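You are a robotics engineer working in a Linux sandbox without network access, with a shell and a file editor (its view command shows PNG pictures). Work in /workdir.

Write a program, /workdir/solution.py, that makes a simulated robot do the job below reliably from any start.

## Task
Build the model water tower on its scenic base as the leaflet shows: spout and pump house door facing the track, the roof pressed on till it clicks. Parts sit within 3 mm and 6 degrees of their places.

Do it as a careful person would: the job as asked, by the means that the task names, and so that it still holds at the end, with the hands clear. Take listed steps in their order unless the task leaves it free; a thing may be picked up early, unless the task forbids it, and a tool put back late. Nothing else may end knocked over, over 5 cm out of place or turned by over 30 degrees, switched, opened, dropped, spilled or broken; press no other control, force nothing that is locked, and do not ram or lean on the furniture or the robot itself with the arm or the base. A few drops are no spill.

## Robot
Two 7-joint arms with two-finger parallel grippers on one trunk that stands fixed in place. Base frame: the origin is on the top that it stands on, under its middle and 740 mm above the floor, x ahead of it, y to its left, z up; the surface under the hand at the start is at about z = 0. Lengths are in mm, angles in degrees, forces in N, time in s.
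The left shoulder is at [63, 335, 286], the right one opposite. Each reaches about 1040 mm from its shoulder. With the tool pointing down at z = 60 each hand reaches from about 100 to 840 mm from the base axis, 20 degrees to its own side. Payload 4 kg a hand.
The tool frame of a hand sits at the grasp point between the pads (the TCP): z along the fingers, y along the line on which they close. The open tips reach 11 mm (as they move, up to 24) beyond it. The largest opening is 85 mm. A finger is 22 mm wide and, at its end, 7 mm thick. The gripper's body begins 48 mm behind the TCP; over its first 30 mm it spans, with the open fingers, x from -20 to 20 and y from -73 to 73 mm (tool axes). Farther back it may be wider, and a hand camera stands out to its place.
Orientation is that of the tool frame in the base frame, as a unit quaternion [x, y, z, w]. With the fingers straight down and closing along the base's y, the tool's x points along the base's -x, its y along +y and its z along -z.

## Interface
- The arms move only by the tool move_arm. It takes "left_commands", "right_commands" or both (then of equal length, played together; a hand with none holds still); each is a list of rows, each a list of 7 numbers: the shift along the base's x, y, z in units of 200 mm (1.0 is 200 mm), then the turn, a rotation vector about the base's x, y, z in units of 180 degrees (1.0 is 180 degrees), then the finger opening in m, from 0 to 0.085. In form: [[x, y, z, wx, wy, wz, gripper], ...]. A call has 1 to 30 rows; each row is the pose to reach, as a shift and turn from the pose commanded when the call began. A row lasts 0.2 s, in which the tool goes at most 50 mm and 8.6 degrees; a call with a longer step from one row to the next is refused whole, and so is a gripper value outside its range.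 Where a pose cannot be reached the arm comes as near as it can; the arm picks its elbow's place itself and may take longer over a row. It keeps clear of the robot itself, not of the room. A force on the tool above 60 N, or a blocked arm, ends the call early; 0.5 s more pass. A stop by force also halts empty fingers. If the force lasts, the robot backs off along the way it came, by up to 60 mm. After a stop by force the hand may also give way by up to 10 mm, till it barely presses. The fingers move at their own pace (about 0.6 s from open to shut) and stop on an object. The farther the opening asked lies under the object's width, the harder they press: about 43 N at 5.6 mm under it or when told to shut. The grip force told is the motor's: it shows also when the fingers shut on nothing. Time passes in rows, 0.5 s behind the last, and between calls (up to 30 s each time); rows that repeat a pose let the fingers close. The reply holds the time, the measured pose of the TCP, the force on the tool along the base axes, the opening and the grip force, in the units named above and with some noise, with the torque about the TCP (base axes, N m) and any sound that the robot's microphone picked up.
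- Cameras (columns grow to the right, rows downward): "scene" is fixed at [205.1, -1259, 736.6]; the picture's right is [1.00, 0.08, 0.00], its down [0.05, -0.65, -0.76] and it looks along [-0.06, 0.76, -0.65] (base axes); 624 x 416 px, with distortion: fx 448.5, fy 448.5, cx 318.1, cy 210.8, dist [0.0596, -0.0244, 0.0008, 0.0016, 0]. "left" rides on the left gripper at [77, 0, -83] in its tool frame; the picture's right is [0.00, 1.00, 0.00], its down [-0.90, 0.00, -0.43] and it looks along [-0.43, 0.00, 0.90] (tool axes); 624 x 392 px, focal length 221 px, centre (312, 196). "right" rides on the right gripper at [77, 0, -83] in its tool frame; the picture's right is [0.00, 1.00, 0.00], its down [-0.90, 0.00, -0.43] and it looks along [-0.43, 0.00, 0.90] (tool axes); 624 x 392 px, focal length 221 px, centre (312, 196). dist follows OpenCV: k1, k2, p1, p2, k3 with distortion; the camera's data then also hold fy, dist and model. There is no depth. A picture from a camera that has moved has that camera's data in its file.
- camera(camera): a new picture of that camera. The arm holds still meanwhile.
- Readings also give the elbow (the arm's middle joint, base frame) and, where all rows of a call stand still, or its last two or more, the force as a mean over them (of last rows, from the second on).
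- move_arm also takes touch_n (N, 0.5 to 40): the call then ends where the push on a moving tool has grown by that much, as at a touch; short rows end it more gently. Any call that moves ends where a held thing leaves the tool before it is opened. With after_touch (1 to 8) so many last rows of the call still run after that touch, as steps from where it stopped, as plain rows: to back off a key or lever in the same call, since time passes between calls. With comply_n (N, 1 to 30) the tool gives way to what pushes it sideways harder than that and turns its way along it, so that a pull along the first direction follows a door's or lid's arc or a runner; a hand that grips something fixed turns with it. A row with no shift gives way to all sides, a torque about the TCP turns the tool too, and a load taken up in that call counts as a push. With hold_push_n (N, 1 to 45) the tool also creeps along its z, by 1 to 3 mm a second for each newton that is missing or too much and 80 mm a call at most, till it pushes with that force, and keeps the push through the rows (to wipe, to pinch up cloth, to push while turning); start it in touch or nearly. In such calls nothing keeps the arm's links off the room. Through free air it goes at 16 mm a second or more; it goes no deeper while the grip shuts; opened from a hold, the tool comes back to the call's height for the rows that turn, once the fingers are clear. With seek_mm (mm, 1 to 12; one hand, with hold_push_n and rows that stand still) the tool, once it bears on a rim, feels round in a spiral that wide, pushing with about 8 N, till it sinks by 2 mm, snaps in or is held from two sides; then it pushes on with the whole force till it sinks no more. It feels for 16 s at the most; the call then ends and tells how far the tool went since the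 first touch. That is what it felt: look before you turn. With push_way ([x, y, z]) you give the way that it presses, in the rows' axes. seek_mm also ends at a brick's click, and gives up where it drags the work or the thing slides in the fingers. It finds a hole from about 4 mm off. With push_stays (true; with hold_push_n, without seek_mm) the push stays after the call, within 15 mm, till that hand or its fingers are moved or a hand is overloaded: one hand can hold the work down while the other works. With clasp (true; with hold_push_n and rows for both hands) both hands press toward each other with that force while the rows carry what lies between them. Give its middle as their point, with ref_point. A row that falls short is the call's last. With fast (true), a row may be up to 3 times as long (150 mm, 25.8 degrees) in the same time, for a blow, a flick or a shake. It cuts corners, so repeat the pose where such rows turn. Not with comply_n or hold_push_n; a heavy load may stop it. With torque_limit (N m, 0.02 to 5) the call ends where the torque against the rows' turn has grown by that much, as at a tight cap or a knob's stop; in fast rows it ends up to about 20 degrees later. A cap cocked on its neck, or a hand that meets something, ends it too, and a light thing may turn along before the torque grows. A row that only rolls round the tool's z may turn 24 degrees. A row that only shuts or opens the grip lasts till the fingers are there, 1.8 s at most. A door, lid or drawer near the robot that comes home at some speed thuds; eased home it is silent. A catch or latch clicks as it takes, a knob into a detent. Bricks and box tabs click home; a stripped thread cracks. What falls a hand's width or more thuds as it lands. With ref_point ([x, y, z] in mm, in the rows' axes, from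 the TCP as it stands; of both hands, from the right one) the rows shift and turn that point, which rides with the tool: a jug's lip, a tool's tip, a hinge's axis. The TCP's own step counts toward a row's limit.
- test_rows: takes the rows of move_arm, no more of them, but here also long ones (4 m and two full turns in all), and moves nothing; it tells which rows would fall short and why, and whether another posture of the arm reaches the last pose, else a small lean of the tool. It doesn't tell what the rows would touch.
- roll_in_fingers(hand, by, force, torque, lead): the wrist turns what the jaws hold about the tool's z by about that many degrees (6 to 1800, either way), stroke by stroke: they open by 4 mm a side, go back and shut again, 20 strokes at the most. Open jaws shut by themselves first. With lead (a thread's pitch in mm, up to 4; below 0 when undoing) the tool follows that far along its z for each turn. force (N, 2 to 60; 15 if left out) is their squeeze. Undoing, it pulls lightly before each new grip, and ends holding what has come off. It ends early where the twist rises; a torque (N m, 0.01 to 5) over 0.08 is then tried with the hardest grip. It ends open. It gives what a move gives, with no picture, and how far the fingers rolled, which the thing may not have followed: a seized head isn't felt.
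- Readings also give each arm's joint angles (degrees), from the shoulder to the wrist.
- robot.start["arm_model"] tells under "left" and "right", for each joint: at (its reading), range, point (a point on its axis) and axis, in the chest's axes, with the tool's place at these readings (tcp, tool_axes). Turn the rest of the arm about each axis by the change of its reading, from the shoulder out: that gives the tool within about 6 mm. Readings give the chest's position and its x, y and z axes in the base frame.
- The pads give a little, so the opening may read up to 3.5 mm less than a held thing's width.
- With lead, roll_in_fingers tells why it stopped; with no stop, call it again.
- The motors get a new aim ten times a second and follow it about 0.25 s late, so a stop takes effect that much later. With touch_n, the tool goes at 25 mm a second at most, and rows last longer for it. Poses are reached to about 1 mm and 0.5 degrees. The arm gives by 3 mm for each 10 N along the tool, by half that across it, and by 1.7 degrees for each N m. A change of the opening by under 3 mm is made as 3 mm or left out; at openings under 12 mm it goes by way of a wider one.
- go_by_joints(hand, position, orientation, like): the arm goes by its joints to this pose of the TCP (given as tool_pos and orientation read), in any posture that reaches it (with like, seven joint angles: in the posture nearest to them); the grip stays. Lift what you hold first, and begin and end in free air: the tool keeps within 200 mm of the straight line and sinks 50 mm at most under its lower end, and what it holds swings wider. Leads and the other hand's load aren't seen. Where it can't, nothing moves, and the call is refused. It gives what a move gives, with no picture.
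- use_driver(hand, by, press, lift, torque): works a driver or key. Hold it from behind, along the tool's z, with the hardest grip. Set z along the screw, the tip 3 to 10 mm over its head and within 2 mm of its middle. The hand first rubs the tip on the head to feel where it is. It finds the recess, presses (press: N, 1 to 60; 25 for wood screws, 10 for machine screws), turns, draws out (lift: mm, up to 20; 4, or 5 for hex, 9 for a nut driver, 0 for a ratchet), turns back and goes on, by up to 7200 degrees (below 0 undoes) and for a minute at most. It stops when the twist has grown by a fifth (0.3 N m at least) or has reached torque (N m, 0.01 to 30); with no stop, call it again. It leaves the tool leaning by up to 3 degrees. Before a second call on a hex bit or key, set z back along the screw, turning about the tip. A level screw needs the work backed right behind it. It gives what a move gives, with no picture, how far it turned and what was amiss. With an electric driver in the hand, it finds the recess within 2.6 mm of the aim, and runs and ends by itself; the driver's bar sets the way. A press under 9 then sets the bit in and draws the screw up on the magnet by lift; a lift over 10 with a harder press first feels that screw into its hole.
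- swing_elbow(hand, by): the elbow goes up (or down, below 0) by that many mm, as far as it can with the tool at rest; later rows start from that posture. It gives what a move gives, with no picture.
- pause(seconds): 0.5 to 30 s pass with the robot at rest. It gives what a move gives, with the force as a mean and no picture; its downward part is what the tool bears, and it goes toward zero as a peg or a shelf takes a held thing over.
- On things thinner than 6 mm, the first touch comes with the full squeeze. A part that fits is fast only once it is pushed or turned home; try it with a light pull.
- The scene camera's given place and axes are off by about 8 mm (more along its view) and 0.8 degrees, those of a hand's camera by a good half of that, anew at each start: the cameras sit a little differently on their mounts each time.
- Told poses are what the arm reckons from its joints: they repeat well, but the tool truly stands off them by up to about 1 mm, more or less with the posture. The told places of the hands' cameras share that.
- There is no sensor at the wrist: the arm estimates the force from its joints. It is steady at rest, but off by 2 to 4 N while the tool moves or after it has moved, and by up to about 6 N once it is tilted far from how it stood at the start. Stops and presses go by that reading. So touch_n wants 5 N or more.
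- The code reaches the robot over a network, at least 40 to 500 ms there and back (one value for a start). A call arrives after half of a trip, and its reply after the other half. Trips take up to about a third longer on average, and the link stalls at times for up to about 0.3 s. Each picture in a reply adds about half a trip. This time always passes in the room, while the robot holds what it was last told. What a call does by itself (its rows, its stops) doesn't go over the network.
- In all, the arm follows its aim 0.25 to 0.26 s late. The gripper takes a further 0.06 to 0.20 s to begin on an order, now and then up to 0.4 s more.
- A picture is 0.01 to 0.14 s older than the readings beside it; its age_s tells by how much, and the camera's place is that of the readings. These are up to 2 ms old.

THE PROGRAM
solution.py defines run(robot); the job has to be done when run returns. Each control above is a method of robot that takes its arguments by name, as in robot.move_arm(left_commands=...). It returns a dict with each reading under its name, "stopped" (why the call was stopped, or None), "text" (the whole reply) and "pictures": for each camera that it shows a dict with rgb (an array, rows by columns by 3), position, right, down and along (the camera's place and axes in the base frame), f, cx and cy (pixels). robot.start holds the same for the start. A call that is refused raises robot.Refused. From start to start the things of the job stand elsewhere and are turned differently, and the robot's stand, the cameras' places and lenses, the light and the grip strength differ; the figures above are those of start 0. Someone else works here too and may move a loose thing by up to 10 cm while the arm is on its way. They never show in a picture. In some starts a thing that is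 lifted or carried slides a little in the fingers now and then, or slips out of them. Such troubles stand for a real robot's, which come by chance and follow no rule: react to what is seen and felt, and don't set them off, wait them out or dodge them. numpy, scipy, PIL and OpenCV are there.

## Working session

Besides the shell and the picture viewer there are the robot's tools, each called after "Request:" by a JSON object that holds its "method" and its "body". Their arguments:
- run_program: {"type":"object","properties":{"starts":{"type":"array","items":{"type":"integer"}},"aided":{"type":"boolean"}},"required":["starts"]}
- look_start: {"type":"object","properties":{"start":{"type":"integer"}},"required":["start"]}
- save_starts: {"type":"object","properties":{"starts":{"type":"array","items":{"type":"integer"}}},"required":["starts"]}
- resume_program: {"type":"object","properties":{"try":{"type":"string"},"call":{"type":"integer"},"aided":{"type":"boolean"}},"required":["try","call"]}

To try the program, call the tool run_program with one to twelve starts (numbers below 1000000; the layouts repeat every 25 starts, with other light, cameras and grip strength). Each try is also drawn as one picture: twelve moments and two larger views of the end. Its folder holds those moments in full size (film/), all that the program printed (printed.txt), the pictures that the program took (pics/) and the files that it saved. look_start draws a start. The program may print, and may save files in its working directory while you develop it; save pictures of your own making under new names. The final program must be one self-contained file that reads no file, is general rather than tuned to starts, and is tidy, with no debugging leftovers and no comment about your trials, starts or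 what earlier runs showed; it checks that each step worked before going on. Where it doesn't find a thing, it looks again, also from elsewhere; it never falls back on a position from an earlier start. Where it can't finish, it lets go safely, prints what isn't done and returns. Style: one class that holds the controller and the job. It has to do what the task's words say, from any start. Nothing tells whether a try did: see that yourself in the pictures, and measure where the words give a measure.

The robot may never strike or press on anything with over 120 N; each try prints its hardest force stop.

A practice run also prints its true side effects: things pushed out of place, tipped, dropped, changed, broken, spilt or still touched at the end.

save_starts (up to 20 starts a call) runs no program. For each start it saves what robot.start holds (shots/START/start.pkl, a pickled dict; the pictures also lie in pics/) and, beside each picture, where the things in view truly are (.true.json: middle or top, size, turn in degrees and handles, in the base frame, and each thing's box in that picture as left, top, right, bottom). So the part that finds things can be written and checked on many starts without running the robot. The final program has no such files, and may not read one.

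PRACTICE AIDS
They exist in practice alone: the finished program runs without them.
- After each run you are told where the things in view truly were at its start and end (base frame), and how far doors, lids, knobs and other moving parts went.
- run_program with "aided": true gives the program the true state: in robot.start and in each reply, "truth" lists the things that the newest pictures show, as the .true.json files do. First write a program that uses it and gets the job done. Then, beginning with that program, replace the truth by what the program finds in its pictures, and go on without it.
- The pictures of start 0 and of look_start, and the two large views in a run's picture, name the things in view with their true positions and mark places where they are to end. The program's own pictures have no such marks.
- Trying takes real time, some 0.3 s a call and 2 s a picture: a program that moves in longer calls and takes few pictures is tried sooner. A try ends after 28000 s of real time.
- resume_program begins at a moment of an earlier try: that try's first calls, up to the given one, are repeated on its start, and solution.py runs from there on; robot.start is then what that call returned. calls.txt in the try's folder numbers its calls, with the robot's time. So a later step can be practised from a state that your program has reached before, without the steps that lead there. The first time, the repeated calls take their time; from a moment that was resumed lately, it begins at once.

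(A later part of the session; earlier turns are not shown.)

```bash
cd /workdir && ls dev dev/src tmp runs && wc -l dev/src/*.py && cat dev/src/01_geometry.py dev/src/02_kit.py
```

```text
dev:
ba.py
build.sh
collect.py
e1.py
e2.py
e3.py
e4.py
e5.py
e6.py
explib.py
kin0.py
lib.py
shapes.py
src
v0.py

dev/src:
01_geometry.py
02_kit.py
03_robot.py
04_vision.py
05_builder.py

runs:
002_start1
004_start9
005_start0
006_start0
007_start12
007_start13
008_start0
009_start0
010_start1
010_start9
011_start0
011_start10
011_start11
011_start12
011_start13
011_start14
011_start2
011_start3
011_start4
011_start6
011_start7
011_start8

tmp:
a.png
b.png
b1.png
b2.png
b3.png
b4.png
b5.png
c.py
col.pkl
crops.py
f1.py
g.py
k.py
l2.py
lf.py
m.py
mounts.pkl
o0
o1
rect.py
s.py
sheet.py
sheet0.png
sheet1.png
sheet2.png
t1.py
t2.py
t3.py
t4.py
t5.py
t6.py
t7.py
t8.py
  165 dev/src/01_geometry.py
   87 dev/src/02_kit.py
  106 dev/src/03_robot.py
  244 dev/src/04_vision.py
  187 dev/src/05_builder.py
  789 total
"""Builds the model water tower on its scenic base, in the order of the leaflet.

Lengths are in mm, angles in degrees, forces in N. A pose is a 4 x 4 matrix. A part's own frame
has its origin under the middle of its foot, z up, and -y toward the track once it is in place.
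A twist is a shift and a rotation vector, six numbers.
"""
from functools import lru_cache
from itertools import combinations, product
from types import SimpleNamespace as Record

import cv2
import numpy as np
from numpy.linalg import inv, norm
from scipy.spatial import ConvexHull
from scipy.spatial.transform import Rotation

UP = np.array([0.0, 0.0, 1.0])


# ---------------------------------------------------------------------------------- geometry

def turn(axis, degrees):
    """The rotation matrix about the axis 'x', 'y' or 'z'; one for each angle of an array."""
    angle = np.radians(degrees)
    i, j = {'x': (1, 2), 'y': (2, 0), 'z': (0, 1)}[axis]
    matrix = np.zeros(np.shape(angle) + (3, 3)) + np.eye(3)
    matrix[..., i, i] = matrix[..., j, j] = np.cos(angle)
    matrix[..., j, i] = np.sin(angle)
    matrix[..., i, j] = -np.sin(angle)
    return matrix


def frame(position=(0, 0, 0), rotation=np.eye(3)):
    """The pose with this position and rotation; one for each of several."""
    pose = np.zeros(np.broadcast_shapes(np.shape(position)[:-1], rotation.shape[:-2]) + (4, 4))
    pose[..., :3, :3], pose[..., :3, 3], pose[..., 3, 3] = rotation, position, 1
    return pose


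def placed(pose, points):
    """Where points given in the pose's own frame lie in the frame that the pose is given in."""
    return points @ pose[:3, :3].T + pose[:3, 3]


def raised(pose, height):
    return frame(height * UP) @ pose


def twisted(pose, twist):
    """The pose shifted, and turned about its own origin, along the outer frame's axes."""
    rotation = Rotation.from_rotvec(twist[3:], degrees=True).as_matrix()
    return frame(pose[:3, 3] + twist[:3], rotation @ pose[:3, :3])


def twist_between(start, end):
    rotation = Rotation.from_matrix(end[:3, :3] @ start[:3, :3].T)
    return np.r_[end[:3, 3] - start[:3, 3], rotation.as_rotvec(degrees=True)]


def unit(vectors):
    return vectors / np.maximum(norm(vectors, axis=-1, keepdims=True), 1e-9)


def grid(*ranges):
    """All combinations of the ranges' values, one in each row."""
    return np.stack(np.meshgrid(*ranges, indexing='ij'), -1).reshape(-1, len(ranges)).astype(float)


# ------------------------------------------------------------------------------------ shapes
# A solid is a material and the corners of a convex body. A model is made of several solids.

def box(material, width, depth, bottom, top, x=0, y=0):
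    return material, grid((x - width / 2, x + width / 2), (y - depth / 2, y + depth / 2),
                          (bottom, top))


def foot(material, width, depth, top):
    """A box whose lower edges are chamfered."""
    corners = [box(material, width, depth, 1.1, top), box(material, width - 2.2, depth - 2.2, 0, 0)]
    return material, np.vstack([points for _, points in corners])


def lathe(material, profile, x=0, y=0, sides=24):
    """A round solid, from the radii and heights of its outline."""
    spokes = turn('z', np.arange(sides) * 360 / sides)[:, :, 0] * (1 + (np.pi / sides) ** 2 / 3)
    return material, np.vstack([radius * spokes + (x, y, z) for radius, z in profile])


def rod(material, start, end, width, thickness, sides=4):
    """A bar between two points with the same x; its thickness lies along x."""
    across = np.cross(unit(np.subtract(end, start)), (1, 0, 0))
    ring = turn('z', (np.arange(sides) + 0.5) * 360 / sides)[:, :2, 0] / np.cos(np.pi / sides)
    ring = ring @ [(thickness / 2, 0, 0), across * width / 2]
    return material, np.vstack([ring + start, ring + end])


def socket(material, width, depth, bottom, top, x, y):
    """The four chamfered walls round a place of this width and depth."""
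    outline = (0, bottom), (0, top - 0.9), (0.9, top), (3.2, top), (3.2, bottom)
    return [(material, np.array([(x + (i or end) * (width / 2 + out),
                                  y + (j or end) * (depth / 2 + out), z)
                                 for end in (-1, 1) for out, z in outline]))
            for i, j in ((1, 0), (-1, 0), (0, 1), (0, -1))]


def make_model(solids, step=2.0):
    """Works out the solids' faces, and points that far apart on their edges and their skin."""
    model = Record(faces=[], materials=np.array([material for material, _ in solids] + ['']),
                   corners=np.vstack([points for _, points in solids]), balls=[])
    edges, skin = [], []
    for index, (_, points) in enumerate(solids):
        hull = ConvexHull(points)
        faces = hull.equations
        model.faces.append(faces[np.unique(faces.round(4), axis=0, return_index=True)[1]])
        model.balls.append((*points.mean(0), norm(points - points.mean(0), axis=1).max()))
        for (face, corner), other in np.ndenumerate(hull.neighbors):
            if other > face and faces[face, :3] @ faces[other, :3] < 0.9995:
                a, b = points[np.delete(hull.simplices[face], corner)]
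                count = max(1, round(norm(b - a) / step))
                edges += [(a + (b - a) * (k + 0.5) / count, unit(b - a), faces[face, :3],
                           faces[other, :3]) for k in range(count)]
        triangles = points[hull.simplices]
        areas = norm(np.cross(*(triangles[:, 1:] - triangles[:, :1]).swapaxes(0, 1)), axis=1) / 2
        count = int(areas.sum() / (1.5 * step) ** 2) + 1
        which = np.searchsorted(np.cumsum(areas), (np.arange(count) + 0.5) * areas.sum() / count)
        share = np.arange(count)[:, None] * (0.7548777, 0.5698403) % 1
        share[share.sum(1) > 1] = 1 - share[share.sum(1) > 1]
        spots = np.einsum('nk,nkj->nj', np.c_[share, 1 - share.sum(1)], triangles[which])
        skin.append(np.c_[spots, faces[which, :3], np.full(count, index)])
    model.balls = np.array(model.balls)

    def outside(points):
        return np.all([(points @ f[:, :3].T + f[:, 3]).max(1) > 0 for f in model.faces], axis=0)

    edges, skin = np.array(edges), np.vstack(skin)
    edges = edges[outside(edges[:, 0] + 0.2 * (edges[:, 2] + edges[:, 3]))]
    skin = skin[outside(skin[:, :3] + 0.2 * skin[:, 3:6])]
    model.edges, model.tangents, model.flanks = edges[:, 0], edges[:, 1], edges[:, 2:]
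    model.sharp = (edges[:, 2] * edges[:, 3]).sum(1) < 0.8
    model.skin, model.normals = skin[:, :3], skin[:, 3:6]
    model.paint = model.materials[skin[:, 6].astype(int)]
    model.cloud = np.vstack([model.corners, model.edges[model.sharp], model.skin])
    model.middle = (model.corners.min(0) + model.corners.max(0)) / 2
    model.radius = norm(model.corners - model.middle, axis=1).max()
    return model


def cast(model, eye, rays):
    """For each ray: at which multiple of its length it meets the model, which solid, what normal."""
    first, solid, normal = np.full(len(rays), np.inf), np.full(len(rays), -1), np.zeros_like(rays)
    towards = model.balls[:, :3] - eye
    misses = (towards ** 2).sum(1)[:, None] - (towards @ unit(rays).T) ** 2
    close = misses < model.balls[:, 3:] ** 2
    for index in np.flatnonzero(close.any(1)):
        faces, some = model.faces[index], np.flatnonzero(close[index])
        slope = rays[some] @ faces[:, :3].T + 1e-12
        crossing = -(faces[:, :3] @ eye + faces[:, 3]) / slope
        entering = np.where(slope < 0, crossing, -np.inf)
        entry, leave = entering.max(1), np.where(slope > 0, crossing, np.inf).min(1)
        hit = (0 < entry) & (entry < np.minimum(leave, first[some]))
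        first[some[hit]], solid[some[hit]] = entry[hit], index
        normal[some[hit]] = faces[entering[hit].argmax(1), :3]
    return first, solid, normal


# ----------------------------------------------------------------------------------- the kit

SIDES = (-1, 1)

SOLIDS = {
    'base': [box('moss', 184, 124, 0, 13.5), box('grass', 184, 124, 13.5, 14),
             box('track', 184, 36, 14, 15, 0, -43.3),
             *(box('track', 184, 1.2, 15, 19, 0, -43.3 + 8.8 * side) for side in SIDES),
             *socket('stone', 12.5, 52.5, 14, 21, -45, 18),
             *socket('stone', 12.5, 52.5, 14, 21, 1, 18),
             *socket('stone', 18.5, 18.5, 14, 21, -22, 18),
             *socket('stone', 14.5, 20.5, 14, 21, -72, 18),
             *socket('stone', 38.5, 32.5, 14, 21, 58, 22)],
    'bent': [foot('timber', 12, 52, 9), box('timber', 8, 52, 56, 62),
             *(box('timber', 7, 7, 9, 56, 0, y) for y in (-21, 0, 21)),
             *(lathe('timber', [(2.4, 62), (2.4, 66.5), (1.2, 68)], 0, 19 * side, 12)
               for side in SIDES),
             *(rod('timber', (4 * side, -22 * side, 12), (4 * side, 22 * side, 53), 3, 1)
               for side in SIDES)],
    'pipe housing': [foot('stone', 18, 18, 8), box('yellow', 18, 18, 8, 62)],
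    'platform': [box('plank', 58, 58, 0, 8), box('plank', 32, 22, 0, 8, 0, -40),
                 lathe('plank', [(10, 8), (10, 13.5), (8.5, 15)]),
                 *socket('plank', 20.5, 14.5, 8, 15, 0, -40),
                 *(lathe('hole', [(2.9, -0.03), (2.9, 8.03)], 23 * i, 19 * j, 12)
                   for i, j in product(SIDES, SIDES))],
    'tank': [lathe('red', [(27.3, 0), (27.3, 50)], sides=36),
             lathe('inside', [(24, 49), (24, 50.03)], sides=36)],
    'roof': [lathe('slate', [(23.5, 0), (23.5, 6)], sides=36),
             lathe('slate', [(28.6, 6), (28.6, 7.5), (0, 20)], sides=36),
             lathe('yellow', [(6.6, 12), (6.6, 27.5), (0, 32)], sides=18)],
    'spout': [foot('timber', 20, 14, 10), box('timber', 20, 4, 46, 50),
              *(box('timber', 4, 4, 10, 46, 8 * side) for side in SIDES),
              rod('steel', (0, -1, 9.7), (0, -18.5, 48.6), 5.8, 5.8, 12)],
    'ladder': [foot('ivory', 14, 20, 13),
               *(box('ivory', 3.6, 2.4, 13, 118, 0, 6.35 * side) for side in SIDES),
               *(box('ivory', 2, 10.3, z - 0.7, z + 0.7) for z in range(18, 118, 7))],
    'pump house': [foot('stone', 38, 32, 8), box('yellow', 38, 32, 8, 34),
                   ('slate', np.vstack([grid((-21, 21), (-18, 18), [34]), grid((-21, 21), [0], [46])])),
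                   box('red', 6, 6, 35, 52, 12, 7), box('door', 9.6, 0.6, 9, 31, -9, -16),
                   box('glass', 9, 0.6, 19, 28, 8, -16)],
}
MODELS = {kind: make_model(solids) for kind, solids in SOLIDS.items()}

# How the materials look beside the table: the logarithms of red over green, of blue over green
# and of green, and how much each varies.
COLOURS = {
    'table': ((0.01, -0.015, -0.15), (0.035, 0.045, 0.5)),
    'grass': ((-0.11, -0.53, -0.3), (0.08, 0.13, 0.4)),
    'track': ((0.1, -0.1, -0.65), (0.05, 0.05, 0.5)),
    'timber': ((0.22, -0.17, -1.25), (0.07, 0.07, 0.45)),
    'plank': ((0.19, -0.25, -0.55), (0.045, 0.07, 0.45)),
    'yellow': ((0.125, -0.34, -0.2), (0.04, 0.07, 0.4)),
    'red': ((0.62, -0.13, -1.4), (0.16, 0.1, 0.7)),
    'slate': ((0, 0.02, -0.85), (0.03, 0.03, 0.27)),
    'ivory': ((0.04, -0.03, 0), (0.025, 0.03, 0.35)),
}

# The leaflet's steps: the part, its place on the base, and the height of the rim or the pegs
# that its foot has to pass on the last part of the way.
STEPS = [('bent', (-45, 18, 14), 7), ('bent', (1, 18, 14), 7), ('pipe housing', (-22, 18, 14), 7),
         ('platform', (-22, 18, 76), 6), ('tank', (-22, 18, 84), 7), ('roof', (-22, 18, 128), 6),
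         ('spout', (-22, -22, 84), 7), ('ladder', (-72, 18, 14), 7), ('pump house', (58, 22, 14), 7)]

# In how many turns about its upright a part looks and fits the same.
SYMMETRY = {'base': 1, 'bent': 2, 'pipe housing': 4, 'platform': 1, 'tank': 24, 'roof': 24,
            'spout': 1, 'ladder': 2, 'pump house': 1}

# Where the pads may bear: the direction in which they close, the part's width that way, the
# extent of the faces across that direction and in height, and a handicap.
HOLDS = {
    'bent': [(90, 8, (-26, 26), (56, 62), 0), (0, 52, (-4, 4), (56, 62), 3)],
    'pipe housing': [(0, 18, (-9, 9), (25, 62), 0)],
    'platform': [(90, 58, (-29, 29), (0, 8), 0),
                 *((way, 20, (0, 0), (8, 13.5), 4) for way in range(0, 180, 15))],
    'tank': [(0, 54.6, (0, 0), (15, 50), 0)],
    'roof': [(0, 13.2, (0, 0), (17, 27.5), 0)],
    'spout': [(90, 20, (-2, 2), (15, 50), 0)],
    'ladder': [(0, 15.1, (-1.8, 1.8), (70, 118), 0), (90, 3.6, (-7.5, 7.5), (70, 118), 1)],
    'pump house': [(90, 42, (-9, 9), (34, 40), 0), (0, 36, (-21, 21), (33.5, 34.5), 1)],
}

# A leaflet leans back from the line that it stands on, and faces its own -y.
LEAFLET_LEAN = 27
LEAFLET = make_model([('paper', grid((-210, 210), (0, 3), (0, 297)) @ turn('x', -LEAFLET_LEAN).T),
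                      box('paper', 420, 193, 0, 3, 0, 96.5)], step=8)
```

```bash
cd /workdir && cat dev/src/03_robot.py dev/src/04_vision.py
```

```text
# --------------------------------------------------------------------------------- the robot

HANDS = ('left', 'right')
SHOULDERS = {'left': np.array([60, 330, 285.8]), 'right': np.array([60, -330, 285.8])}
UPPER_ARM, FOREARM, WRIST = 420.8, 314.4, 309.5
JOINT_LOW = np.array([-170, -40, -170, 8, -170, -112, -166])
JOINT_HIGH = np.array([170, 100, 170, 143, 170, 112, 166])
JOINT_EFFORT = np.array([1, 1, 1, 0.7, 0.3, 0.5, 0.25])
POINTING_DOWN = np.diag([-1.0, 1, -1])
CAMERA_MOUNT = frame((77, 0, -83), turn('y', -25.487) @ turn('z', 90))
WIDEST = 85

# The robot's own fixed parts: the two pedestals, and the mast between them.
STAND = Record(pose=np.eye(4), model=make_model(
    [*(lathe('robot', [(50, 0), (50, 340)], *SHOULDERS[hand][:2], 12) for hand in HANDS),
     lathe('robot', [(46, 0), (46, 85)], sides=12), box('robot', 192, 62, 85, 110, -11),
     ('robot', np.vstack([box('', 30, 30, 95, 95, -10)[1], box('', 30, 30, 800, 800, -180)[1]]))],
    step=8))


def arm_frames(hand, joints):
    """The places of the elbow and the wrist, and the tool's pose, at these joint angles."""
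    sign = 1 if hand == 'left' else -1
    upper = turn('z', -sign * joints[0]) @ turn('y', joints[1])
    lower = upper @ turn('z', sign * joints[2]) @ turn('y', joints[3])
    tool = lower @ turn('z', sign * joints[4]) @ turn('y', joints[5])
    elbow = SHOULDERS[hand] + UPPER_ARM * upper[:, 2]
    wrist = elbow + FOREARM * lower[:, 2]
    return elbow, wrist, frame(wrist + WRIST * tool[:, 2], tool @ turn('z', sign * joints[6] + 180))


def joints_for(hand, poses):
    """The joint angles, elbow up, for tool poses; not a number where one is out of reach."""
    sign = 1 if hand == 'left' else -1
    x, y, z = np.moveaxis(poses[..., :3, 3] - WRIST * poses[..., :3, 2] - SHOULDERS[hand], -1, 0)
    cosine = (x * x + y * y + z * z - UPPER_ARM ** 2 - FOREARM ** 2) / (2 * UPPER_ARM * FOREARM)
    elbow = np.arccos(np.clip(cosine, -1, 1))
    lean = (np.arctan2(np.hypot(x, y), z)
            - np.arctan2(FOREARM * np.sin(elbow), UPPER_ARM + FOREARM * np.cos(elbow)))
    swing = np.arctan2(y, x)
    forearm = turn('z', np.degrees(swing)) @ turn('y', np.degrees(lean + elbow))
    rest = forearm.swapaxes(-1, -2) @ poses[..., :3, :3] @ turn('z', 180)
    way = np.where(rest[..., 0, 2] < -0.6 * np.abs(rest[..., 1, 2]), -1, 1)
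    roll = np.arctan2(way * rest[..., 1, 2], way * rest[..., 0, 2])
    bend = way * np.arccos(np.clip(rest[..., 2, 2], -1, 1))
    spin = np.arctan2(way * rest[..., 2, 1], -way * rest[..., 2, 0])
    joints = np.degrees(np.stack([-sign * swing, lean, 0 * lean, elbow, sign * roll, bend,
                                  sign * spin], -1))
    inside = ((joints > JOINT_LOW) & (joints < JOINT_HIGH)).all(-1)
    return np.where(inside[..., None], joints, np.nan)


def fingertip(gap):
    """How far the fingertips reach beyond the tool's point at this opening."""
    return np.sqrt(57.15 ** 2 - (gap / 2 - 4.9) ** 2) - 32.04


@lru_cache(maxsize=None)
def hand_boxes(gap):
    """The hand and wrist as boxes with rounded edges: middles, half sizes and edge radii."""
    tip, inner, wide = fingertip(gap), gap / 2, 63 + 0.13 * gap
    finger = [(-11, inner, tip - 37.5, 11, inner + 7.5, tip, 0),
              (-11, inner + 7, tip - 37.5, 11, inner + 14, tip - 5, 1),
              (-19, inner + 1, tip - 58, 19, inner + 33, tip - 36, 3)]
    body = [(-20, -wide, -97, 20, wide, min(tip - 56, -48), 3),
            (30, -18, -122, 99, 18, -80, 2), (-56, -18, -122, -30, 18, -80, 2),
            (-45, -45, -360, 45, 45, -97, 38), (-38, -38, -130, 38, 38, -90, 12),
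            (35, -46, -172, 82, 46, -133, 8)]
    finger = np.array(finger)
    boxes = np.vstack([finger, finger * (1, -1, 1, 1, -1, 1, 1), body])
    return ((boxes[:, :3] + boxes[:, 3:6]) / 2,
            np.abs(boxes[:, :3] - boxes[:, 3:6]) / 2 - boxes[:, 6:], boxes[:, 6])


@lru_cache(maxsize=None)
def finger_model(gap):
    """The fingers' outline, as what they hide from the hand's camera."""
    return make_model([('robot', middle + (half + radius) * grid(SIDES, SIDES, SIDES))
                       for middle, half, radius in list(zip(*hand_boxes(gap)))[:7]], step=50)


def pad_model(gap):
    """The pads in detail: a plate and a layer of rubber each, with rounded tips."""
    arc = turn('y', [0, 30, 60, 90])[:, ::2, 2] * 5 + (6, fingertip(gap) - 5)
    outline = [*arc, (11, fingertip(gap) - 37.3)]
    return make_model([(material, np.array([(i * x, j * (gap / 2 + y), z)
                                            for x, z in outline for i in SIDES for y in layer]))
                       for material, layer in (('rubber', (0.2, 1.5)), ('plate', (1.5, 6.8)))
                       for j in SIDES], step=1.5)


def hand_distances(points, gap):
    """How far the nearest of the points, given in the tool's frame, is from each of its boxes."""
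    middles, halves, radii = hand_boxes(gap)
    beyond = np.maximum(np.abs(points[:, None] - middles) - halves, 0)
    return np.sqrt(np.einsum('nbk,nbk->nb', beyond, beyond).min(0, initial=1e6)) - radii


def hand_extents(poses, gap, direction):
    """How far each of the hand's boxes reaches along a direction, at each of the tool poses."""
    middles, halves, radii = hand_boxes(gap)
    along = direction @ poses[..., :3, :3]
    return ((poses[..., :3, 3] @ direction)[..., None] + along @ middles.T
            + np.abs(along) @ halves.T + radii)


# ---------------------------------------------------------------------------------- pictures

GAMMA = 2.0

# The table as a plan of square cells.
CELL = 4
PLAN = np.float32(grid(range(-400, 1000, CELL), range(-1200, 1200, CELL), [0])).reshape(-1, 2400 // CELL, 3)


def make_view(picture):
    """A picture, freed of distortion, with its camera's pose and its gradients."""
    rgb, focal = picture['rgb'], np.array([picture['f'], picture.get('fy', picture['f'])])
    centre = np.array([picture['cx'], picture['cy']]) - 0.5
    if 'dist' in picture:
        lens = np.array([[focal[0], 0, centre[0]], [0, focal[1], centre[1]], [0, 0, 1]])
        rgb = cv2.undistort(rgb, lens, np.array(picture['dist'], float))
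    axes = Rotation.from_matrix(np.transpose([picture[k] for k in ('right', 'down', 'along')]))
    light = cv2.GaussianBlur((rgb / np.float32(255)) ** GAMMA, (0, 0), 0.6)
    return Record(rgb=rgb, focal=focal, centre=centre, size=np.array(rgb.shape[1::-1]),
                  pose=frame(picture['position'], axes.as_matrix()), hand=None,
                  slopes=[cv2.Scharr(light, -1, *way, scale=2000).astype(np.int16)
                          for way in ((1, 0), (0, 1))],
                  gain=255 / 64000 / GAMMA * (light.mean(2) + 0.002) ** (1 / GAMMA - 1))


def project(view, points):
    local = (points - view.pose[:3, 3]) @ view.pose[:3, :3]
    return local[..., :2] / np.maximum(local[..., 2:], 1) * view.focal + view.centre


def hidden(eye, points, bodies):
    """Which of the points the bodies hide from the eye."""
    covered = np.zeros(len(points), bool)
    for body in bodies:
        back = inv(body.pose)
        covered |= cast(body.model, placed(back, eye), (points - eye) @ back[:3, :3].T)[0] < 0.99
    return covered


def in_picture(view, pixels):
    return ((pixels > 2) & (pixels < view.size - 3)).all(-1)


def shown_edges(body, view, others):
    """The numbers of the body's edge points at which the view should show an edge."""
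    model, eye = body.model, placed(inv(body.pose), view.pose[:3, 3])
    facing = np.einsum('nj,nkj->nk', model.edges - eye, model.flanks) < 0
    points = placed(body.pose, model.edges)
    shown = np.flatnonzero(((facing[:, 0] != facing[:, 1]) | facing[:, 0] & model.sharp)
                           & in_picture(view, project(view, points)))
    rays = model.edges[shown] - eye
    aside = 0.15 * unit(np.cross(rays, model.tangents[shown]))
    (far_a, solid_a, normal_a), (far_b, solid_b, normal_b) = (
        cast(model, eye, rays + side * aside) for side in SIDES)
    foremost = np.abs(np.minimum(far_a, far_b) - 1) * norm(rays, axis=1) < 1.5
    contrast = ((model.materials[solid_a] != model.materials[solid_b])
                | ((normal_a * normal_b).sum(1) < 0.8))
    shown = shown[foremost & contrast]
    return shown[~hidden(view.pose[:3, 3], points[shown], others)]


def nearest_edges(view, pixels, normals, leeway):
    """How far along each normal the picture has an edge across it, and how surely (0 to 1)."""
    steps = np.arange(-np.ceil(2.5 * leeway) - 1, np.ceil(2.5 * leeway) + 1.1, 0.5)
    probes = (pixels[:, None] + steps[:, None] * normals[:, None]).astype(np.float32)
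    gx, gy = (cv2.remap(slope, probes, None, cv2.INTER_CUBIC).astype(np.float32)
              for slope in view.slopes)
    across = norm(gx * normals[:, None, :1] + gy * normals[:, None, 1:], axis=2)
    aligned = across ** 2 / ((gx ** 2 + gy ** 2).sum(2) + 1e-6)
    before, here, after = across[:, :-2], across[:, 1:-1], across[:, 2:]
    peak = (here > before) & (here >= after)
    offsets = steps[1:-1] + peak * (before - after) / np.minimum(before - 2 * here + after, -1e-6) / 4
    contrast = here * cv2.remap(view.gain, probes, None, cv2.INTER_LINEAR)[:, 1:-1]
    weights = (peak * contrast ** 2 / (contrast ** 2 + 64) * aligned[:, 1:-1] ** 4
               * np.exp(-(offsets / leeway) ** 2 / 2))
    total = weights.sum(1)
    return (weights * offsets).sum(1) / (total + 1e-9), total / (total + 0.15)


def edge_equations(body, shown, view, leeway, pivot):
    """How edge points move in the picture with a twist about the pivot, and how far they should."""
    if not len(shown):
        return np.zeros((0, 6)), np.zeros(0), np.zeros(0)
    points = placed(body.pose, body.model.edges[shown])
    pixels = project(view, points)
    along = unit(project(view, points + body.model.tangents[shown] @ body.pose[:3, :3].T) - pixels)
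    normals = along[:, ::-1] * (-1, 1)
    depths = (points - view.pose[:3, 3]) @ view.pose[:3, 2:3]
    pulls = np.c_[normals * view.focal, -(normals * (pixels - view.centre)).sum(1)] / depths
    pulls = pulls @ view.pose[:3, :3].T
    return (np.c_[pulls, np.radians(np.cross(points - pivot, pulls))],
            *nearest_edges(view, pixels, normals, leeway))


def fit(body, views, surroundings, spread, axes=np.eye(3)):
    """Moves the body onto its edges in the pictures, and tells what share of them it found.

    The spread says how far it may be off, as a twist along the axes.
    """
    both = np.kron(np.eye(2), axes)
    prior, start = both @ np.diag(1 / np.square(spread)) @ both.T, body.pose
    for leeways in ((2.5, 2, 1.5, 1.2), (1, 0.8, 0.7, 0.7)):
        shown = [shown_edges(body, view, surroundings(view)) for view in views]
        for leeway in leeways:
            motion, offsets, weights = map(np.concatenate, zip(*(
                edge_equations(body, some, view, leeway, body.pose[:3, 3])
                for some, view in zip(shown, views))))
            weighted = motion.T * weights / leeway
            step = np.linalg.solve(weighted @ motion + prior,
                                   weighted @ offsets + prior @ twist_between(body.pose, start))
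            body.pose = twisted(body.pose, step)
    return weights.sum() / (len(weights) + 10)


def tints(rgb):
    smooth = cv2.GaussianBlur(rgb.astype(np.float32), (0, 0), 0.7)
    return np.log(smooth + 4) @ np.float32([[1, 0, 0], [-1, -1, 1], [0, 1, 0]])


def add_maps(view, table_tint, blockers):
    """Maps where the view has each colour, where edges in eight directions, and where it is clear."""
    gx, gy = (slope * view.gain[..., None] for slope in view.slopes)
    across, diagonal = (gx * gx - gy * gy).sum(2), (2 * gx * gy).sum(2)
    power = np.hypot(across, diagonal)
    strength = power / (power + max(60, 8 * np.median(power)))
    direction = np.arctan2(diagonal, across)
    crest = power > 0.6 * cv2.dilate(power, None)
    lines = [crest * strength * ((1 + np.cos(direction - np.float32(k * np.pi / 4))) / 2) ** 6 for k in range(8)]
    lines = [cv2.GaussianBlur(cv2.dilate(line, None), (0, 0), 0.8) for line in lines]
    tint = tints(view.rgb) - table_tint
    colours = {name: (1 + np.square((tint - np.float32(mean)) / np.float32(spread)).sum(2) / 6) ** -2
               for name, (mean, spread) in COLOURS.items()}
    # The ladder is as pale as the table, but full of edges.
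    colours['ivory'] = cv2.dilate(colours['ivory'] * cv2.GaussianBlur(strength, (0, 0), 1.5), None)
    view.maps = (255 * np.array([*lines, *colours.values()])).astype(np.uint8)

    columns, rows = view.size // 4
    pixels = grid(range(rows), range(columns))[:, ::-1] * 4 + 1.5
    rays = np.c_[(pixels - view.centre) / view.focal, np.ones(len(pixels))] @ view.pose[:3, :3].T
    eye = view.pose[:3, 3]
    blocked = hidden(eye, eye + rays * eye[2] / np.maximum(-rays[:, 2:], 0.05), blockers)
    view.clear = cv2.resize(1 - blocked.reshape(rows, columns).astype(np.uint8), view.size,
                            interpolation=cv2.INTER_NEAREST)
    view.clear[[0, -1]] = view.clear[:, [0, -1]] = 0


def look_up(view, points, layers):
    """The maps' values where the points show, and whether they do."""
    u, v = np.moveaxis(np.clip(project(view, points) + 0.5, 0, view.size - 1).astype(int), -1, 0)
    return view.maps[layers, v, u] / 255, view.clear[v, u]


def colour_layers(paint):
    return np.array([8 + list(COLOURS).index(name) if name in COLOURS else -1 for name in paint], int)


def thinned(numbers, count):
    return numbers[np.linspace(0, len(numbers) - 1, min(count, len(numbers))).astype(int)]


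def likeness(model, pose, shifts, view):
    """How like the model the view is at shifts of a pose (0 to 1), and what share of it is in sight."""
    eye = placed(inv(pose), view.pose[:3, 3] - shifts.mean(0))
    facing = np.einsum('nj,nkj->nk', model.edges - eye, model.flanks) < 0
    rim = thinned(np.flatnonzero((facing[:, 0] != facing[:, 1]) | facing[:, 0] & model.sharp), 90)
    points = placed(pose, model.edges[rim])
    middle = points + shifts.mean(0)
    along = project(view, middle + model.tangents[rim] @ pose[:3, :3].T) - project(view, middle)
    layers = (np.round(np.arctan2(along[:, 1], along[:, 0]) * 8 / np.pi).astype(int) + 4) % 8
    values, clear = look_up(view, points + shifts[:, None], layers)
    match, sight = (values * clear).sum(1) / (clear.sum(1) + 1), clear.mean(1)
    face = thinned(np.flatnonzero(np.isin(model.paint, list(COLOURS))
                                  & ((unit(eye - model.skin) * model.normals).sum(1) > 0.2)), 50)
    if len(face):
        values, clear = look_up(view, placed(pose, model.skin[face]) + shifts[:, None],
                                colour_layers(model.paint[face]))
        match = np.sqrt(match * (values * clear).sum(1) / (clear.sum(1) + 1))
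    return match, sight


def scores(model, poses, shifts, views):
    """The likeness of each pose at each shift, over the views that show it best."""
    middle = placed(poses[0], model.middle) + shifts.mean(0)
    worth = [look_up(view, middle, 0)[1] / norm(middle - view.pose[:3, 3]) ** 2 for view in views]
    best = [k for k in np.argsort(worth)[::-1][:4] if worth[k] > 0] or [len(views) - 1]
    total, weight = np.zeros((2, len(poses), len(shifts)))
    for k, (number, pose) in product(best, enumerate(poses)):
        match, sight = likeness(model, pose, shifts, views[k])
        sight = sight * (worth[k] / worth[best[0]] if worth[k] else 1)
        total[number] += match * sight
        weight[number] += sight
    return total / (weight + 0.15)


def best_match(model, poses, shifts, views):
    """The score and the pose of the best of the poses at the best of the shifts."""
    table = scores(model, poses, shifts, views)
    number, shift = np.unravel_index(table.argmax(), table.shape)
    return table.max(), frame(shifts[shift]) @ poses[number]


def on_table(view, picture, height):
    """A picture as it falls on the cells of the table's plan, at a height above them."""
    lens = np.array([[view.focal[0], 0, view.centre[0]], [0, view.focal[1], view.centre[1]], [0, 0, 1]])
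    cells = np.transpose([(0, CELL, 0), (CELL, 0, 0), PLAN[0, 0] + height * UP - view.pose[:3, 3]])
    return cv2.warpPerspective(picture, lens @ view.pose[:3, :3].T @ cells, PLAN.shape[1::-1],
                               flags=cv2.INTER_LINEAR | cv2.WARP_INVERSE_MAP).astype(np.float32)


def agreement(views, layers, heights):
    """For each cell of the plan: how well all views agree on these colours at these heights."""
    total, weight = 0.1 * np.log(0.08), 0.1
    for view in views:
        clear = [on_table(view, view.clear, height) for height in heights]
        values = sum(on_table(view, view.maps[layer], height) * free
                     for layer, height, free in zip(layers, heights, clear)) / 255
        worth = sum(clear) / len(clear) * 400 ** 2 / np.square(PLAN - np.float32(view.pose[:3, 3])).sum(2)
        total, weight = total + worth * np.log(values / (sum(clear) + 1e-6) + 0.08), weight + worth
    return np.exp(total / weight) - 0.08


def likely_spots(model, rest, views, allowed, count):
    """The spots where the views have the colours of a model in a resting pose, with table round it."""
    skin = placed(rest, model.skin)
    out = norm(skin[:, :2], axis=1)
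    painted = np.flatnonzero(np.isin(model.paint, list(COLOURS)))
    core = painted[np.argsort(out[painted])[:len(painted) // 6]]
    core = thinned(core[np.argsort(skin[core, 2])], 6)
    reach = out.max() / CELL
    votes = cv2.GaussianBlur(agreement(views, colour_layers(model.paint[core]), skin[core, 2]),
                             (0, 0), reach / 4)
    table = agreement(views, colour_layers(['table']), [0])
    ring = np.zeros((2 * int(reach) + 13,) * 2, np.float32)
    cv2.circle(ring, (int(reach) + 6,) * 2, int(reach) + 4, 1, 3)
    ring /= ring.sum()
    votes = (votes - 0.6 * cv2.filter2D(votes, -1, ring)) * cv2.filter2D(table, -1, ring) * allowed
    spots = []
    for _ in range(count):
        row, column = np.unravel_index(votes.argmax(), votes.shape)
        spots.append(PLAN[row, column])
        cv2.circle(votes, (column, row), int(reach) + 2, -1, -1)
    return spots
```

```bash
cd /workdir && cat dev/src/05_builder.py dev/collect.py dev/lib.py dev/build.sh
```

```text
# ----------------------------------------------------------------------------------- the job

class Builder:
    """Drives the robot and builds the tower."""

    def __init__(self, robot):
        self.robot = robot
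        self.state = dict(robot.start)
        self.hand = None
        self.openings = dict.fromkeys(HANDS, WIDEST)
        self.mounts = dict.fromkeys(HANDS, CAMERA_MOUNT)
        self.views = []
        self.base = None
        self.parts = []
        self.leaflets = []
        self.held = None
        self.cruise = 290

    # ---- readings and plain moves

    def call(self, control, **arguments):
        reply = getattr(self.robot, control)(**arguments)
        self.state.update(reply)
        return reply

    def reading(self, name):
        return np.array(self.state[f'{self.hand}_{name}'], float)

    def tool(self):
        return frame(self.reading('tool_pos'),
                     Rotation.from_quat(self.reading('orientation')).as_matrix())

    def rows(self, twist, count):
        scaled = twist / np.repeat([200, 180], 3)
        rows = [[*(scaled * k / count).tolist(), self.openings[self.hand] / 1000]
                for k in range(1, count + 1)]
        return {f'{self.hand}_commands': rows}

    def move(self, target, stride=25, **options):
        """Takes the tool straight to a pose; tells whether it got there without a stop."""
        twist = twist_between(self.tool(), target)
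        count = int(max(norm(twist[:3]) / stride, norm(twist[3:]) / 6)) + 1
        return not self.call('move_arm', **self.rows(twist, min(count, 30)), **options)['stopped']

    def set_opening(self, opening):
        self.openings[self.hand] = min(opening, WIDEST)
        self.call('move_arm', **self.rows(np.zeros(6), 1))

    def swing(self, joints, pose=None):
        """Goes to a posture by the joints, in hops short enough to stay on the straight way."""
        start = self.reading('joint angles')
        count = int(np.abs((joints - start) * JOINT_EFFORT).max() / 30) + 1
        for k in range(1, count + 1):
            like = start + (joints - start) * k / count
            goal = pose if k == count and pose is not None else arm_frames(self.hand, like)[2]
            self.call('go_by_joints', hand=self.hand, position=goal[:3, 3].tolist(),
                      orientation=Rotation.from_matrix(goal[:3, :3]).as_quat().tolist(),
                      like=like.tolist())

    def fold(self, elbow):
        """Stands the upper arm upright, with the hand drawn in on the side where it is."""
        x, y, _ = self.reading('tool_pos') - SHOULDERS[self.hand]
        swing = np.degrees(np.arctan2(y, x)) * (-1 if self.hand == 'left' else 1)
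        spin = np.clip(self.reading('joint angles')[6], -150, 150)
        self.swing(np.array([swing, 0, 0, elbow, 0, 108, spin]))

    def use(self, hand):
        """Parks the other arm high up and brings this one down."""
        if hand != self.hand:
            self.hand = HANDS[hand == 'left']
            self.fold(70)
            self.fold(12)
            self.hand = hand
            self.fold(70)

    # ---- keeping clear of things

    def bodies(self, without=None):
        things = [STAND, self.base, *self.leaflets, *self.parts]
        return [body for body in things
                if body not in (None, without, self.held) and body.pose is not None]

    def obstacles(self, spacing, without=None):
        """Points about that far apart on everything that the arm must not touch."""
        points = np.vstack([placed(body.pose, body.model.cloud) for body in self.bodies(without)])
        cells = np.round(points / spacing) @ (1, 1e4, 1e8)
        return points[np.unique(cells, return_index=True)[1]]

    def room(self, hand, joints, points, gap, pose=None):
        """How far the arm, its hand and what that holds are from the points and the wall."""
        elbow, wrist, tool = arm_frames(hand, joints)
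        tool = tool if pose is None else pose
        local = (points - tool[:3, 3]) @ tool[:3, :3]
        near = (np.abs(local - (20, 0, -167)) < (110, 105, 225)).all(1)
        room = min(30, hand_distances(local[near], gap).min())
        links = np.vstack([np.linspace(SHOULDERS[hand], elbow, 7)[3:], np.linspace(elbow, wrist, 7)])
        high = points[points[:, 2] > links[:, 2].min() - 85]
        room = min(room, norm(high[:, None] - links, axis=2).min(initial=100) - 55)
        other = SHOULDERS[HANDS[hand == 'left']]
        room = min(room, norm((np.vstack([links, tool[:3, 3]]) - other)[:, :2], axis=1).min() - 130)
        for leaflet in self.leaflets[:1]:
            backward = leaflet.pose[:3, 1]
            wall = leaflet.pose[:3, 3] @ backward + 190
            room = min(room, wall - hand_extents(tool, gap, backward).max())
        if self.held:
            middle = placed(tool @ self.held.in_hand, self.held.model.middle)
            room = min(room, norm(points - middle, axis=1).min() - self.held.model.radius)
        return room

    def lowest(self, pose, gap):
        """The height of the lowest point of the hand and of what it holds."""
        lowest = -hand_extents(pose, gap, -UP).max()
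        if self.held:
            lowest = min(lowest, placed(pose @ self.held.in_hand, self.held.model.corners)[:, 2].min())
        return lowest

    def route(self, goal):
        """Postures that lead to this one high over the parts and clear of all else, or None."""
        start, gap = self.reading('joint angles'), self.openings[self.hand]
        points = self.obstacles(10)

        def freedom(joints):
            return np.array([self.room(self.hand, joints, points, gap),
                             self.lowest(arm_frames(self.hand, joints)[2], gap)])

        needed = np.min([(20, self.cruise), freedom(start), freedom(goal)], axis=0) - (2, 10)

        def is_free(a, b):
            count = int(np.abs((b - a) * JOINT_EFFORT).max() / 2.5) + 3
            return all((freedom(q) >= needed).all() for q in np.linspace(a, b, count)[1:-1])

        def drawn_in(joints, share):
            return joints + share * (np.array([joints[0], 0, 0, 70, 0, 108, joints[6]]) - joints)

        routes = [[goal]]
        for share in (0.15, 0.3, 0.5, 0.75, 1):
            routes += [[drawn_in((start + goal) / 2, share), goal],
                       [drawn_in(start, share), drawn_in(goal, share), goal]]
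        return next((way for way in routes if all(map(is_free, [start, *way], way))), None)

    def travel(self, pose):
        """Takes the tool through free air to a pose; tells whether there was a way."""
        joints = joints_for(self.hand, pose)
        way = None if np.isnan(joints).any() else self.route(joints)
        if way is None:
            return False
        try:
            for via in way[:-1]:
                self.swing(via)
            self.swing(joints, pose)
        except self.robot.Refused:
            return False
        return norm(twist_between(self.tool(), pose)) < 5

    # ---- looking

    def snap(self):
        """A picture from the working hand; its camera's pose is taken from the tool's."""
        view = make_view(self.robot.camera(camera=self.hand)['pictures'][self.hand])
        view.hand, view.gap = self.hand, float(self.reading('finger_gap'))
        view.tool = frame(self.reading('tool_pos'), view.pose[:3, :3] @ CAMERA_MOUNT[:3, :3].T)
        view.pose = view.tool @ self.mounts[self.hand]
        self.views.append(view)
        return view

    def look_at(self, point, distance, slants=(15, 30, 45), unlike=()):
        """A picture of a point from about that far, not from where the given views were taken."""
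        heading, slant, reach = grid(range(0, 360, 15), slants, distance * np.array([1, 1.2, 1.5])).T
        rotations = turn('z', heading) @ turn('y', 15 - slant) @ POINTING_DOWN
        ways = rotations @ turn('y', -15)[:, 2]
        eyes = point - reach[:, None] * ways
        poses = frame(eyes - rotations @ CAMERA_MOUNT[:3, 3], rotations)
        joints = joints_for(self.hand, poses)
        costs = (np.abs((joints - self.reading('joint angles')) * JOINT_EFFORT).max(1)
                 + 150 * (reach / distance - 1) + np.abs(slant - 28))
        for view in unlike:
            costs += 8 * np.maximum(0, 32 - np.degrees(norm(ways - unit(point - view.pose[:3, 3]), axis=1)))
        points, gap = self.obstacles(10), self.openings[self.hand]
        for k in np.argsort(costs)[:np.isfinite(costs).sum()]:
            if (self.lowest(poses[k], gap) >= self.cruise
                    and self.room(self.hand, joints[k], points, gap) >= 25
                    and not hidden(eyes[k], point[None], [STAND, *self.leaflets])[0]
                    and self.travel(poses[k])):
                return self.snap()
        return None


import pickle, time
KIND={'scenic base':'base','timber bent':'bent','pipe housing':'pipe housing','tower ladder':'ladder','pump house':'pump house','tank platform':'platform','water tank':'tank','water spout':'spout','tank roof':'roof'}
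def true_pose(t):
    k=KIND.get(t['name']); R=turn('z',t['yaw']); c=np.array([*t['centre'][:2],0.])
    if 'leaflet' in t['name']: return frame(c+R@[0,-96.5,0],R)
    return frame(c+R@[0,{'spout':7,'platform':11}.get(k,0),0],R)
class Rec:
    def __init__(s,robot): s.r=robot; s.start=robot.start; s.Refused=robot.Refused; s.log=[]; s.state=dict(robot.start); s.tag=None; s.truth={}; s.note(robot.start)
    def note(s,r):
        for t in r.get('truth',[]): s.truth[t['name'],tuple(t['centre'])]=t
    def __getattr__(s,n):
        def f(**k):
            try: r=getattr(s.r,n)(**k)
            except s.Refused as e: print('REFUSED',n,np.round(k.get('like',0)),e); raise
            s.state.update(r); s.note(r)
            if n=='camera': s.log.append((s.tag,k['camera'],r['pictures'][k['camera']],{a:b for a,b in s.state.items() if a not in('pictures','truth','text')}))
            if n=='go_by_joints':
                e=np.array(r[k['hand']+'_joint angles'])-k['like']
                if np.abs(e).max()>10 or r['stopped']: print('gj',np.round(k['like']),np.round(e),r['stopped'])
            return r
        return f
def run(robot):
    robot=Rec(robot); b=Builder(robot)
    def sync():
        T=list(robot.truth.values())
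        b.parts=[Record(model=MODELS[KIND[t['name']]],pose=true_pose(t),kind=KIND[t['name']],id=i) for i,t in enumerate(T) if t['name'] in KIND and t['name']!='scenic base']
        b.leaflets=[Record(model=LEAFLET,pose=true_pose(t),id=-i-1) for i,t in enumerate(sorted(T,key=lambda t:t['name'],reverse=True)) if 'leaflet' in t['name']]
    b.bodies=lambda without=None:[x for x in [STAND,*b.leaflets,*b.parts]]
    c=true_pose([t for t in robot.start['truth'] if t['name']=='scenic base'][0])[:3,3]
    b.use(min(HANDS,key=lambda h:norm(SHOULDERS[h]-c)))
    robot.tag='over'
    for k in range(6): print('over',b.look_at(c,430,(25,),b.views) is not None,b.reading('tool_pos'),b.reading('joint angles'),b.state['time'])
    sync(); b.cruise=140 if b.leaflets and any('water' in n and 'leaf' in n for n,_ in robot.truth) else 290
    robot.tag='ring'; ok=[]
    for a in range(0,360,40):
        ok.append(int(b.look_at(c+turn('z',a)@[270,0,0],300) is not None)); sync()
    print('ring',ok,b.state['time'])
    for p in sorted(b.parts,key=lambda p:np.arctan2(*(p.pose[:2,3]-c[:2]))):
        robot.tag=p.kind; ok.append(int(b.look_at(placed(p.pose,p.model.middle),200) is not None))
    print('close',ok[9:],b.state['time'],len(b.leaflets))
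    pickle.dump(dict(log=robot.log,truth=list(robot.truth.values()),start=robot.start),open('log.pkl','wb'))
import glob, pickle, time, sys
exec(''.join(open(f).read() for f in sorted(glob.glob('/workdir/dev/src/0*.py'))))
np.set_printoptions(precision=2,suppress=True,linewidth=170)
KIND={'scenic base':'base','timber bent':'bent','pipe housing':'pipe housing','tower ladder':'ladder','pump house':'pump house','tank platform':'platform','water tank':'tank','water spout':'spout','tank roof':'roof'}
def true_pose(t):
    k=KIND.get(t['name']); R=turn('z',t['yaw']); c=np.array([*t['centre'][:2],0.])
    if 'leaflet' in t['name']: return frame(c+R@[0,-96.5,0],R)
    return frame(c+R@[0,{'spout':7,'platform':11}.get(k,0),0],R)
RUNS=sorted(glob.glob('/workdir/runs/01[01]_start*'),key=lambda r:int(r.split('start')[1]))
class Replay:
    Refused=RuntimeError
    def __init__(s,run):
        s.D=pickle.load(open(run+'/log.pkl','rb')); s.start=s.D['start']; s.truth=s.D['truth']
    def camera(s,camera): return {'pictures':{camera:s.pic}}
    def feed(s,b,idx):
        out=[]
        for i in idx:
            tag,h,s.pic,st=s.D['log'][i]; b.hand=h; b.state.update(st); v=b.snap(); v.tag=tag; out.append(v)
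        return out
def sheet(ims,n=3,f='/workdir/tmp/a.png'):
    ims=list(ims)
    while len(ims)%n: ims.append(ims[0]*0)
    cv2.imwrite(f,np.vstack([np.hstack(ims[k:k+n]) for k in range(0,len(ims),n)]))
def zoom(rgb,uv,size=460,gamma=.7,pad=12,show=True):
    c=(uv.min(0)+uv.max(0))/2; sc=size/((uv.max(0)-uv.min(0)).max()+pad)
    A=np.array([[sc,0,size/2-c[0]*sc],[0,sc,size/2-c[1]*sc]])
    im=cv2.warpAffine(np.ascontiguousarray(rgb[:,:,::-1]),A,(size,size),flags=cv2.INTER_CUBIC); im=(255*(im/255.)**gamma).astype('u1')
    if show:
        for p in uv@A[:,:2].T+A[:,2]: cv2.circle(im,(int(p[0]*16),int(p[1]*16)),18,(255,0,255),-1,cv2.LINE_AA,4)
    return im
#!/bin/sh
cd /workdir && cat dev/src/0*.py "$@" > solution.py && python3 -c "import ast;ast.parse(open('solution.py').read())"
```

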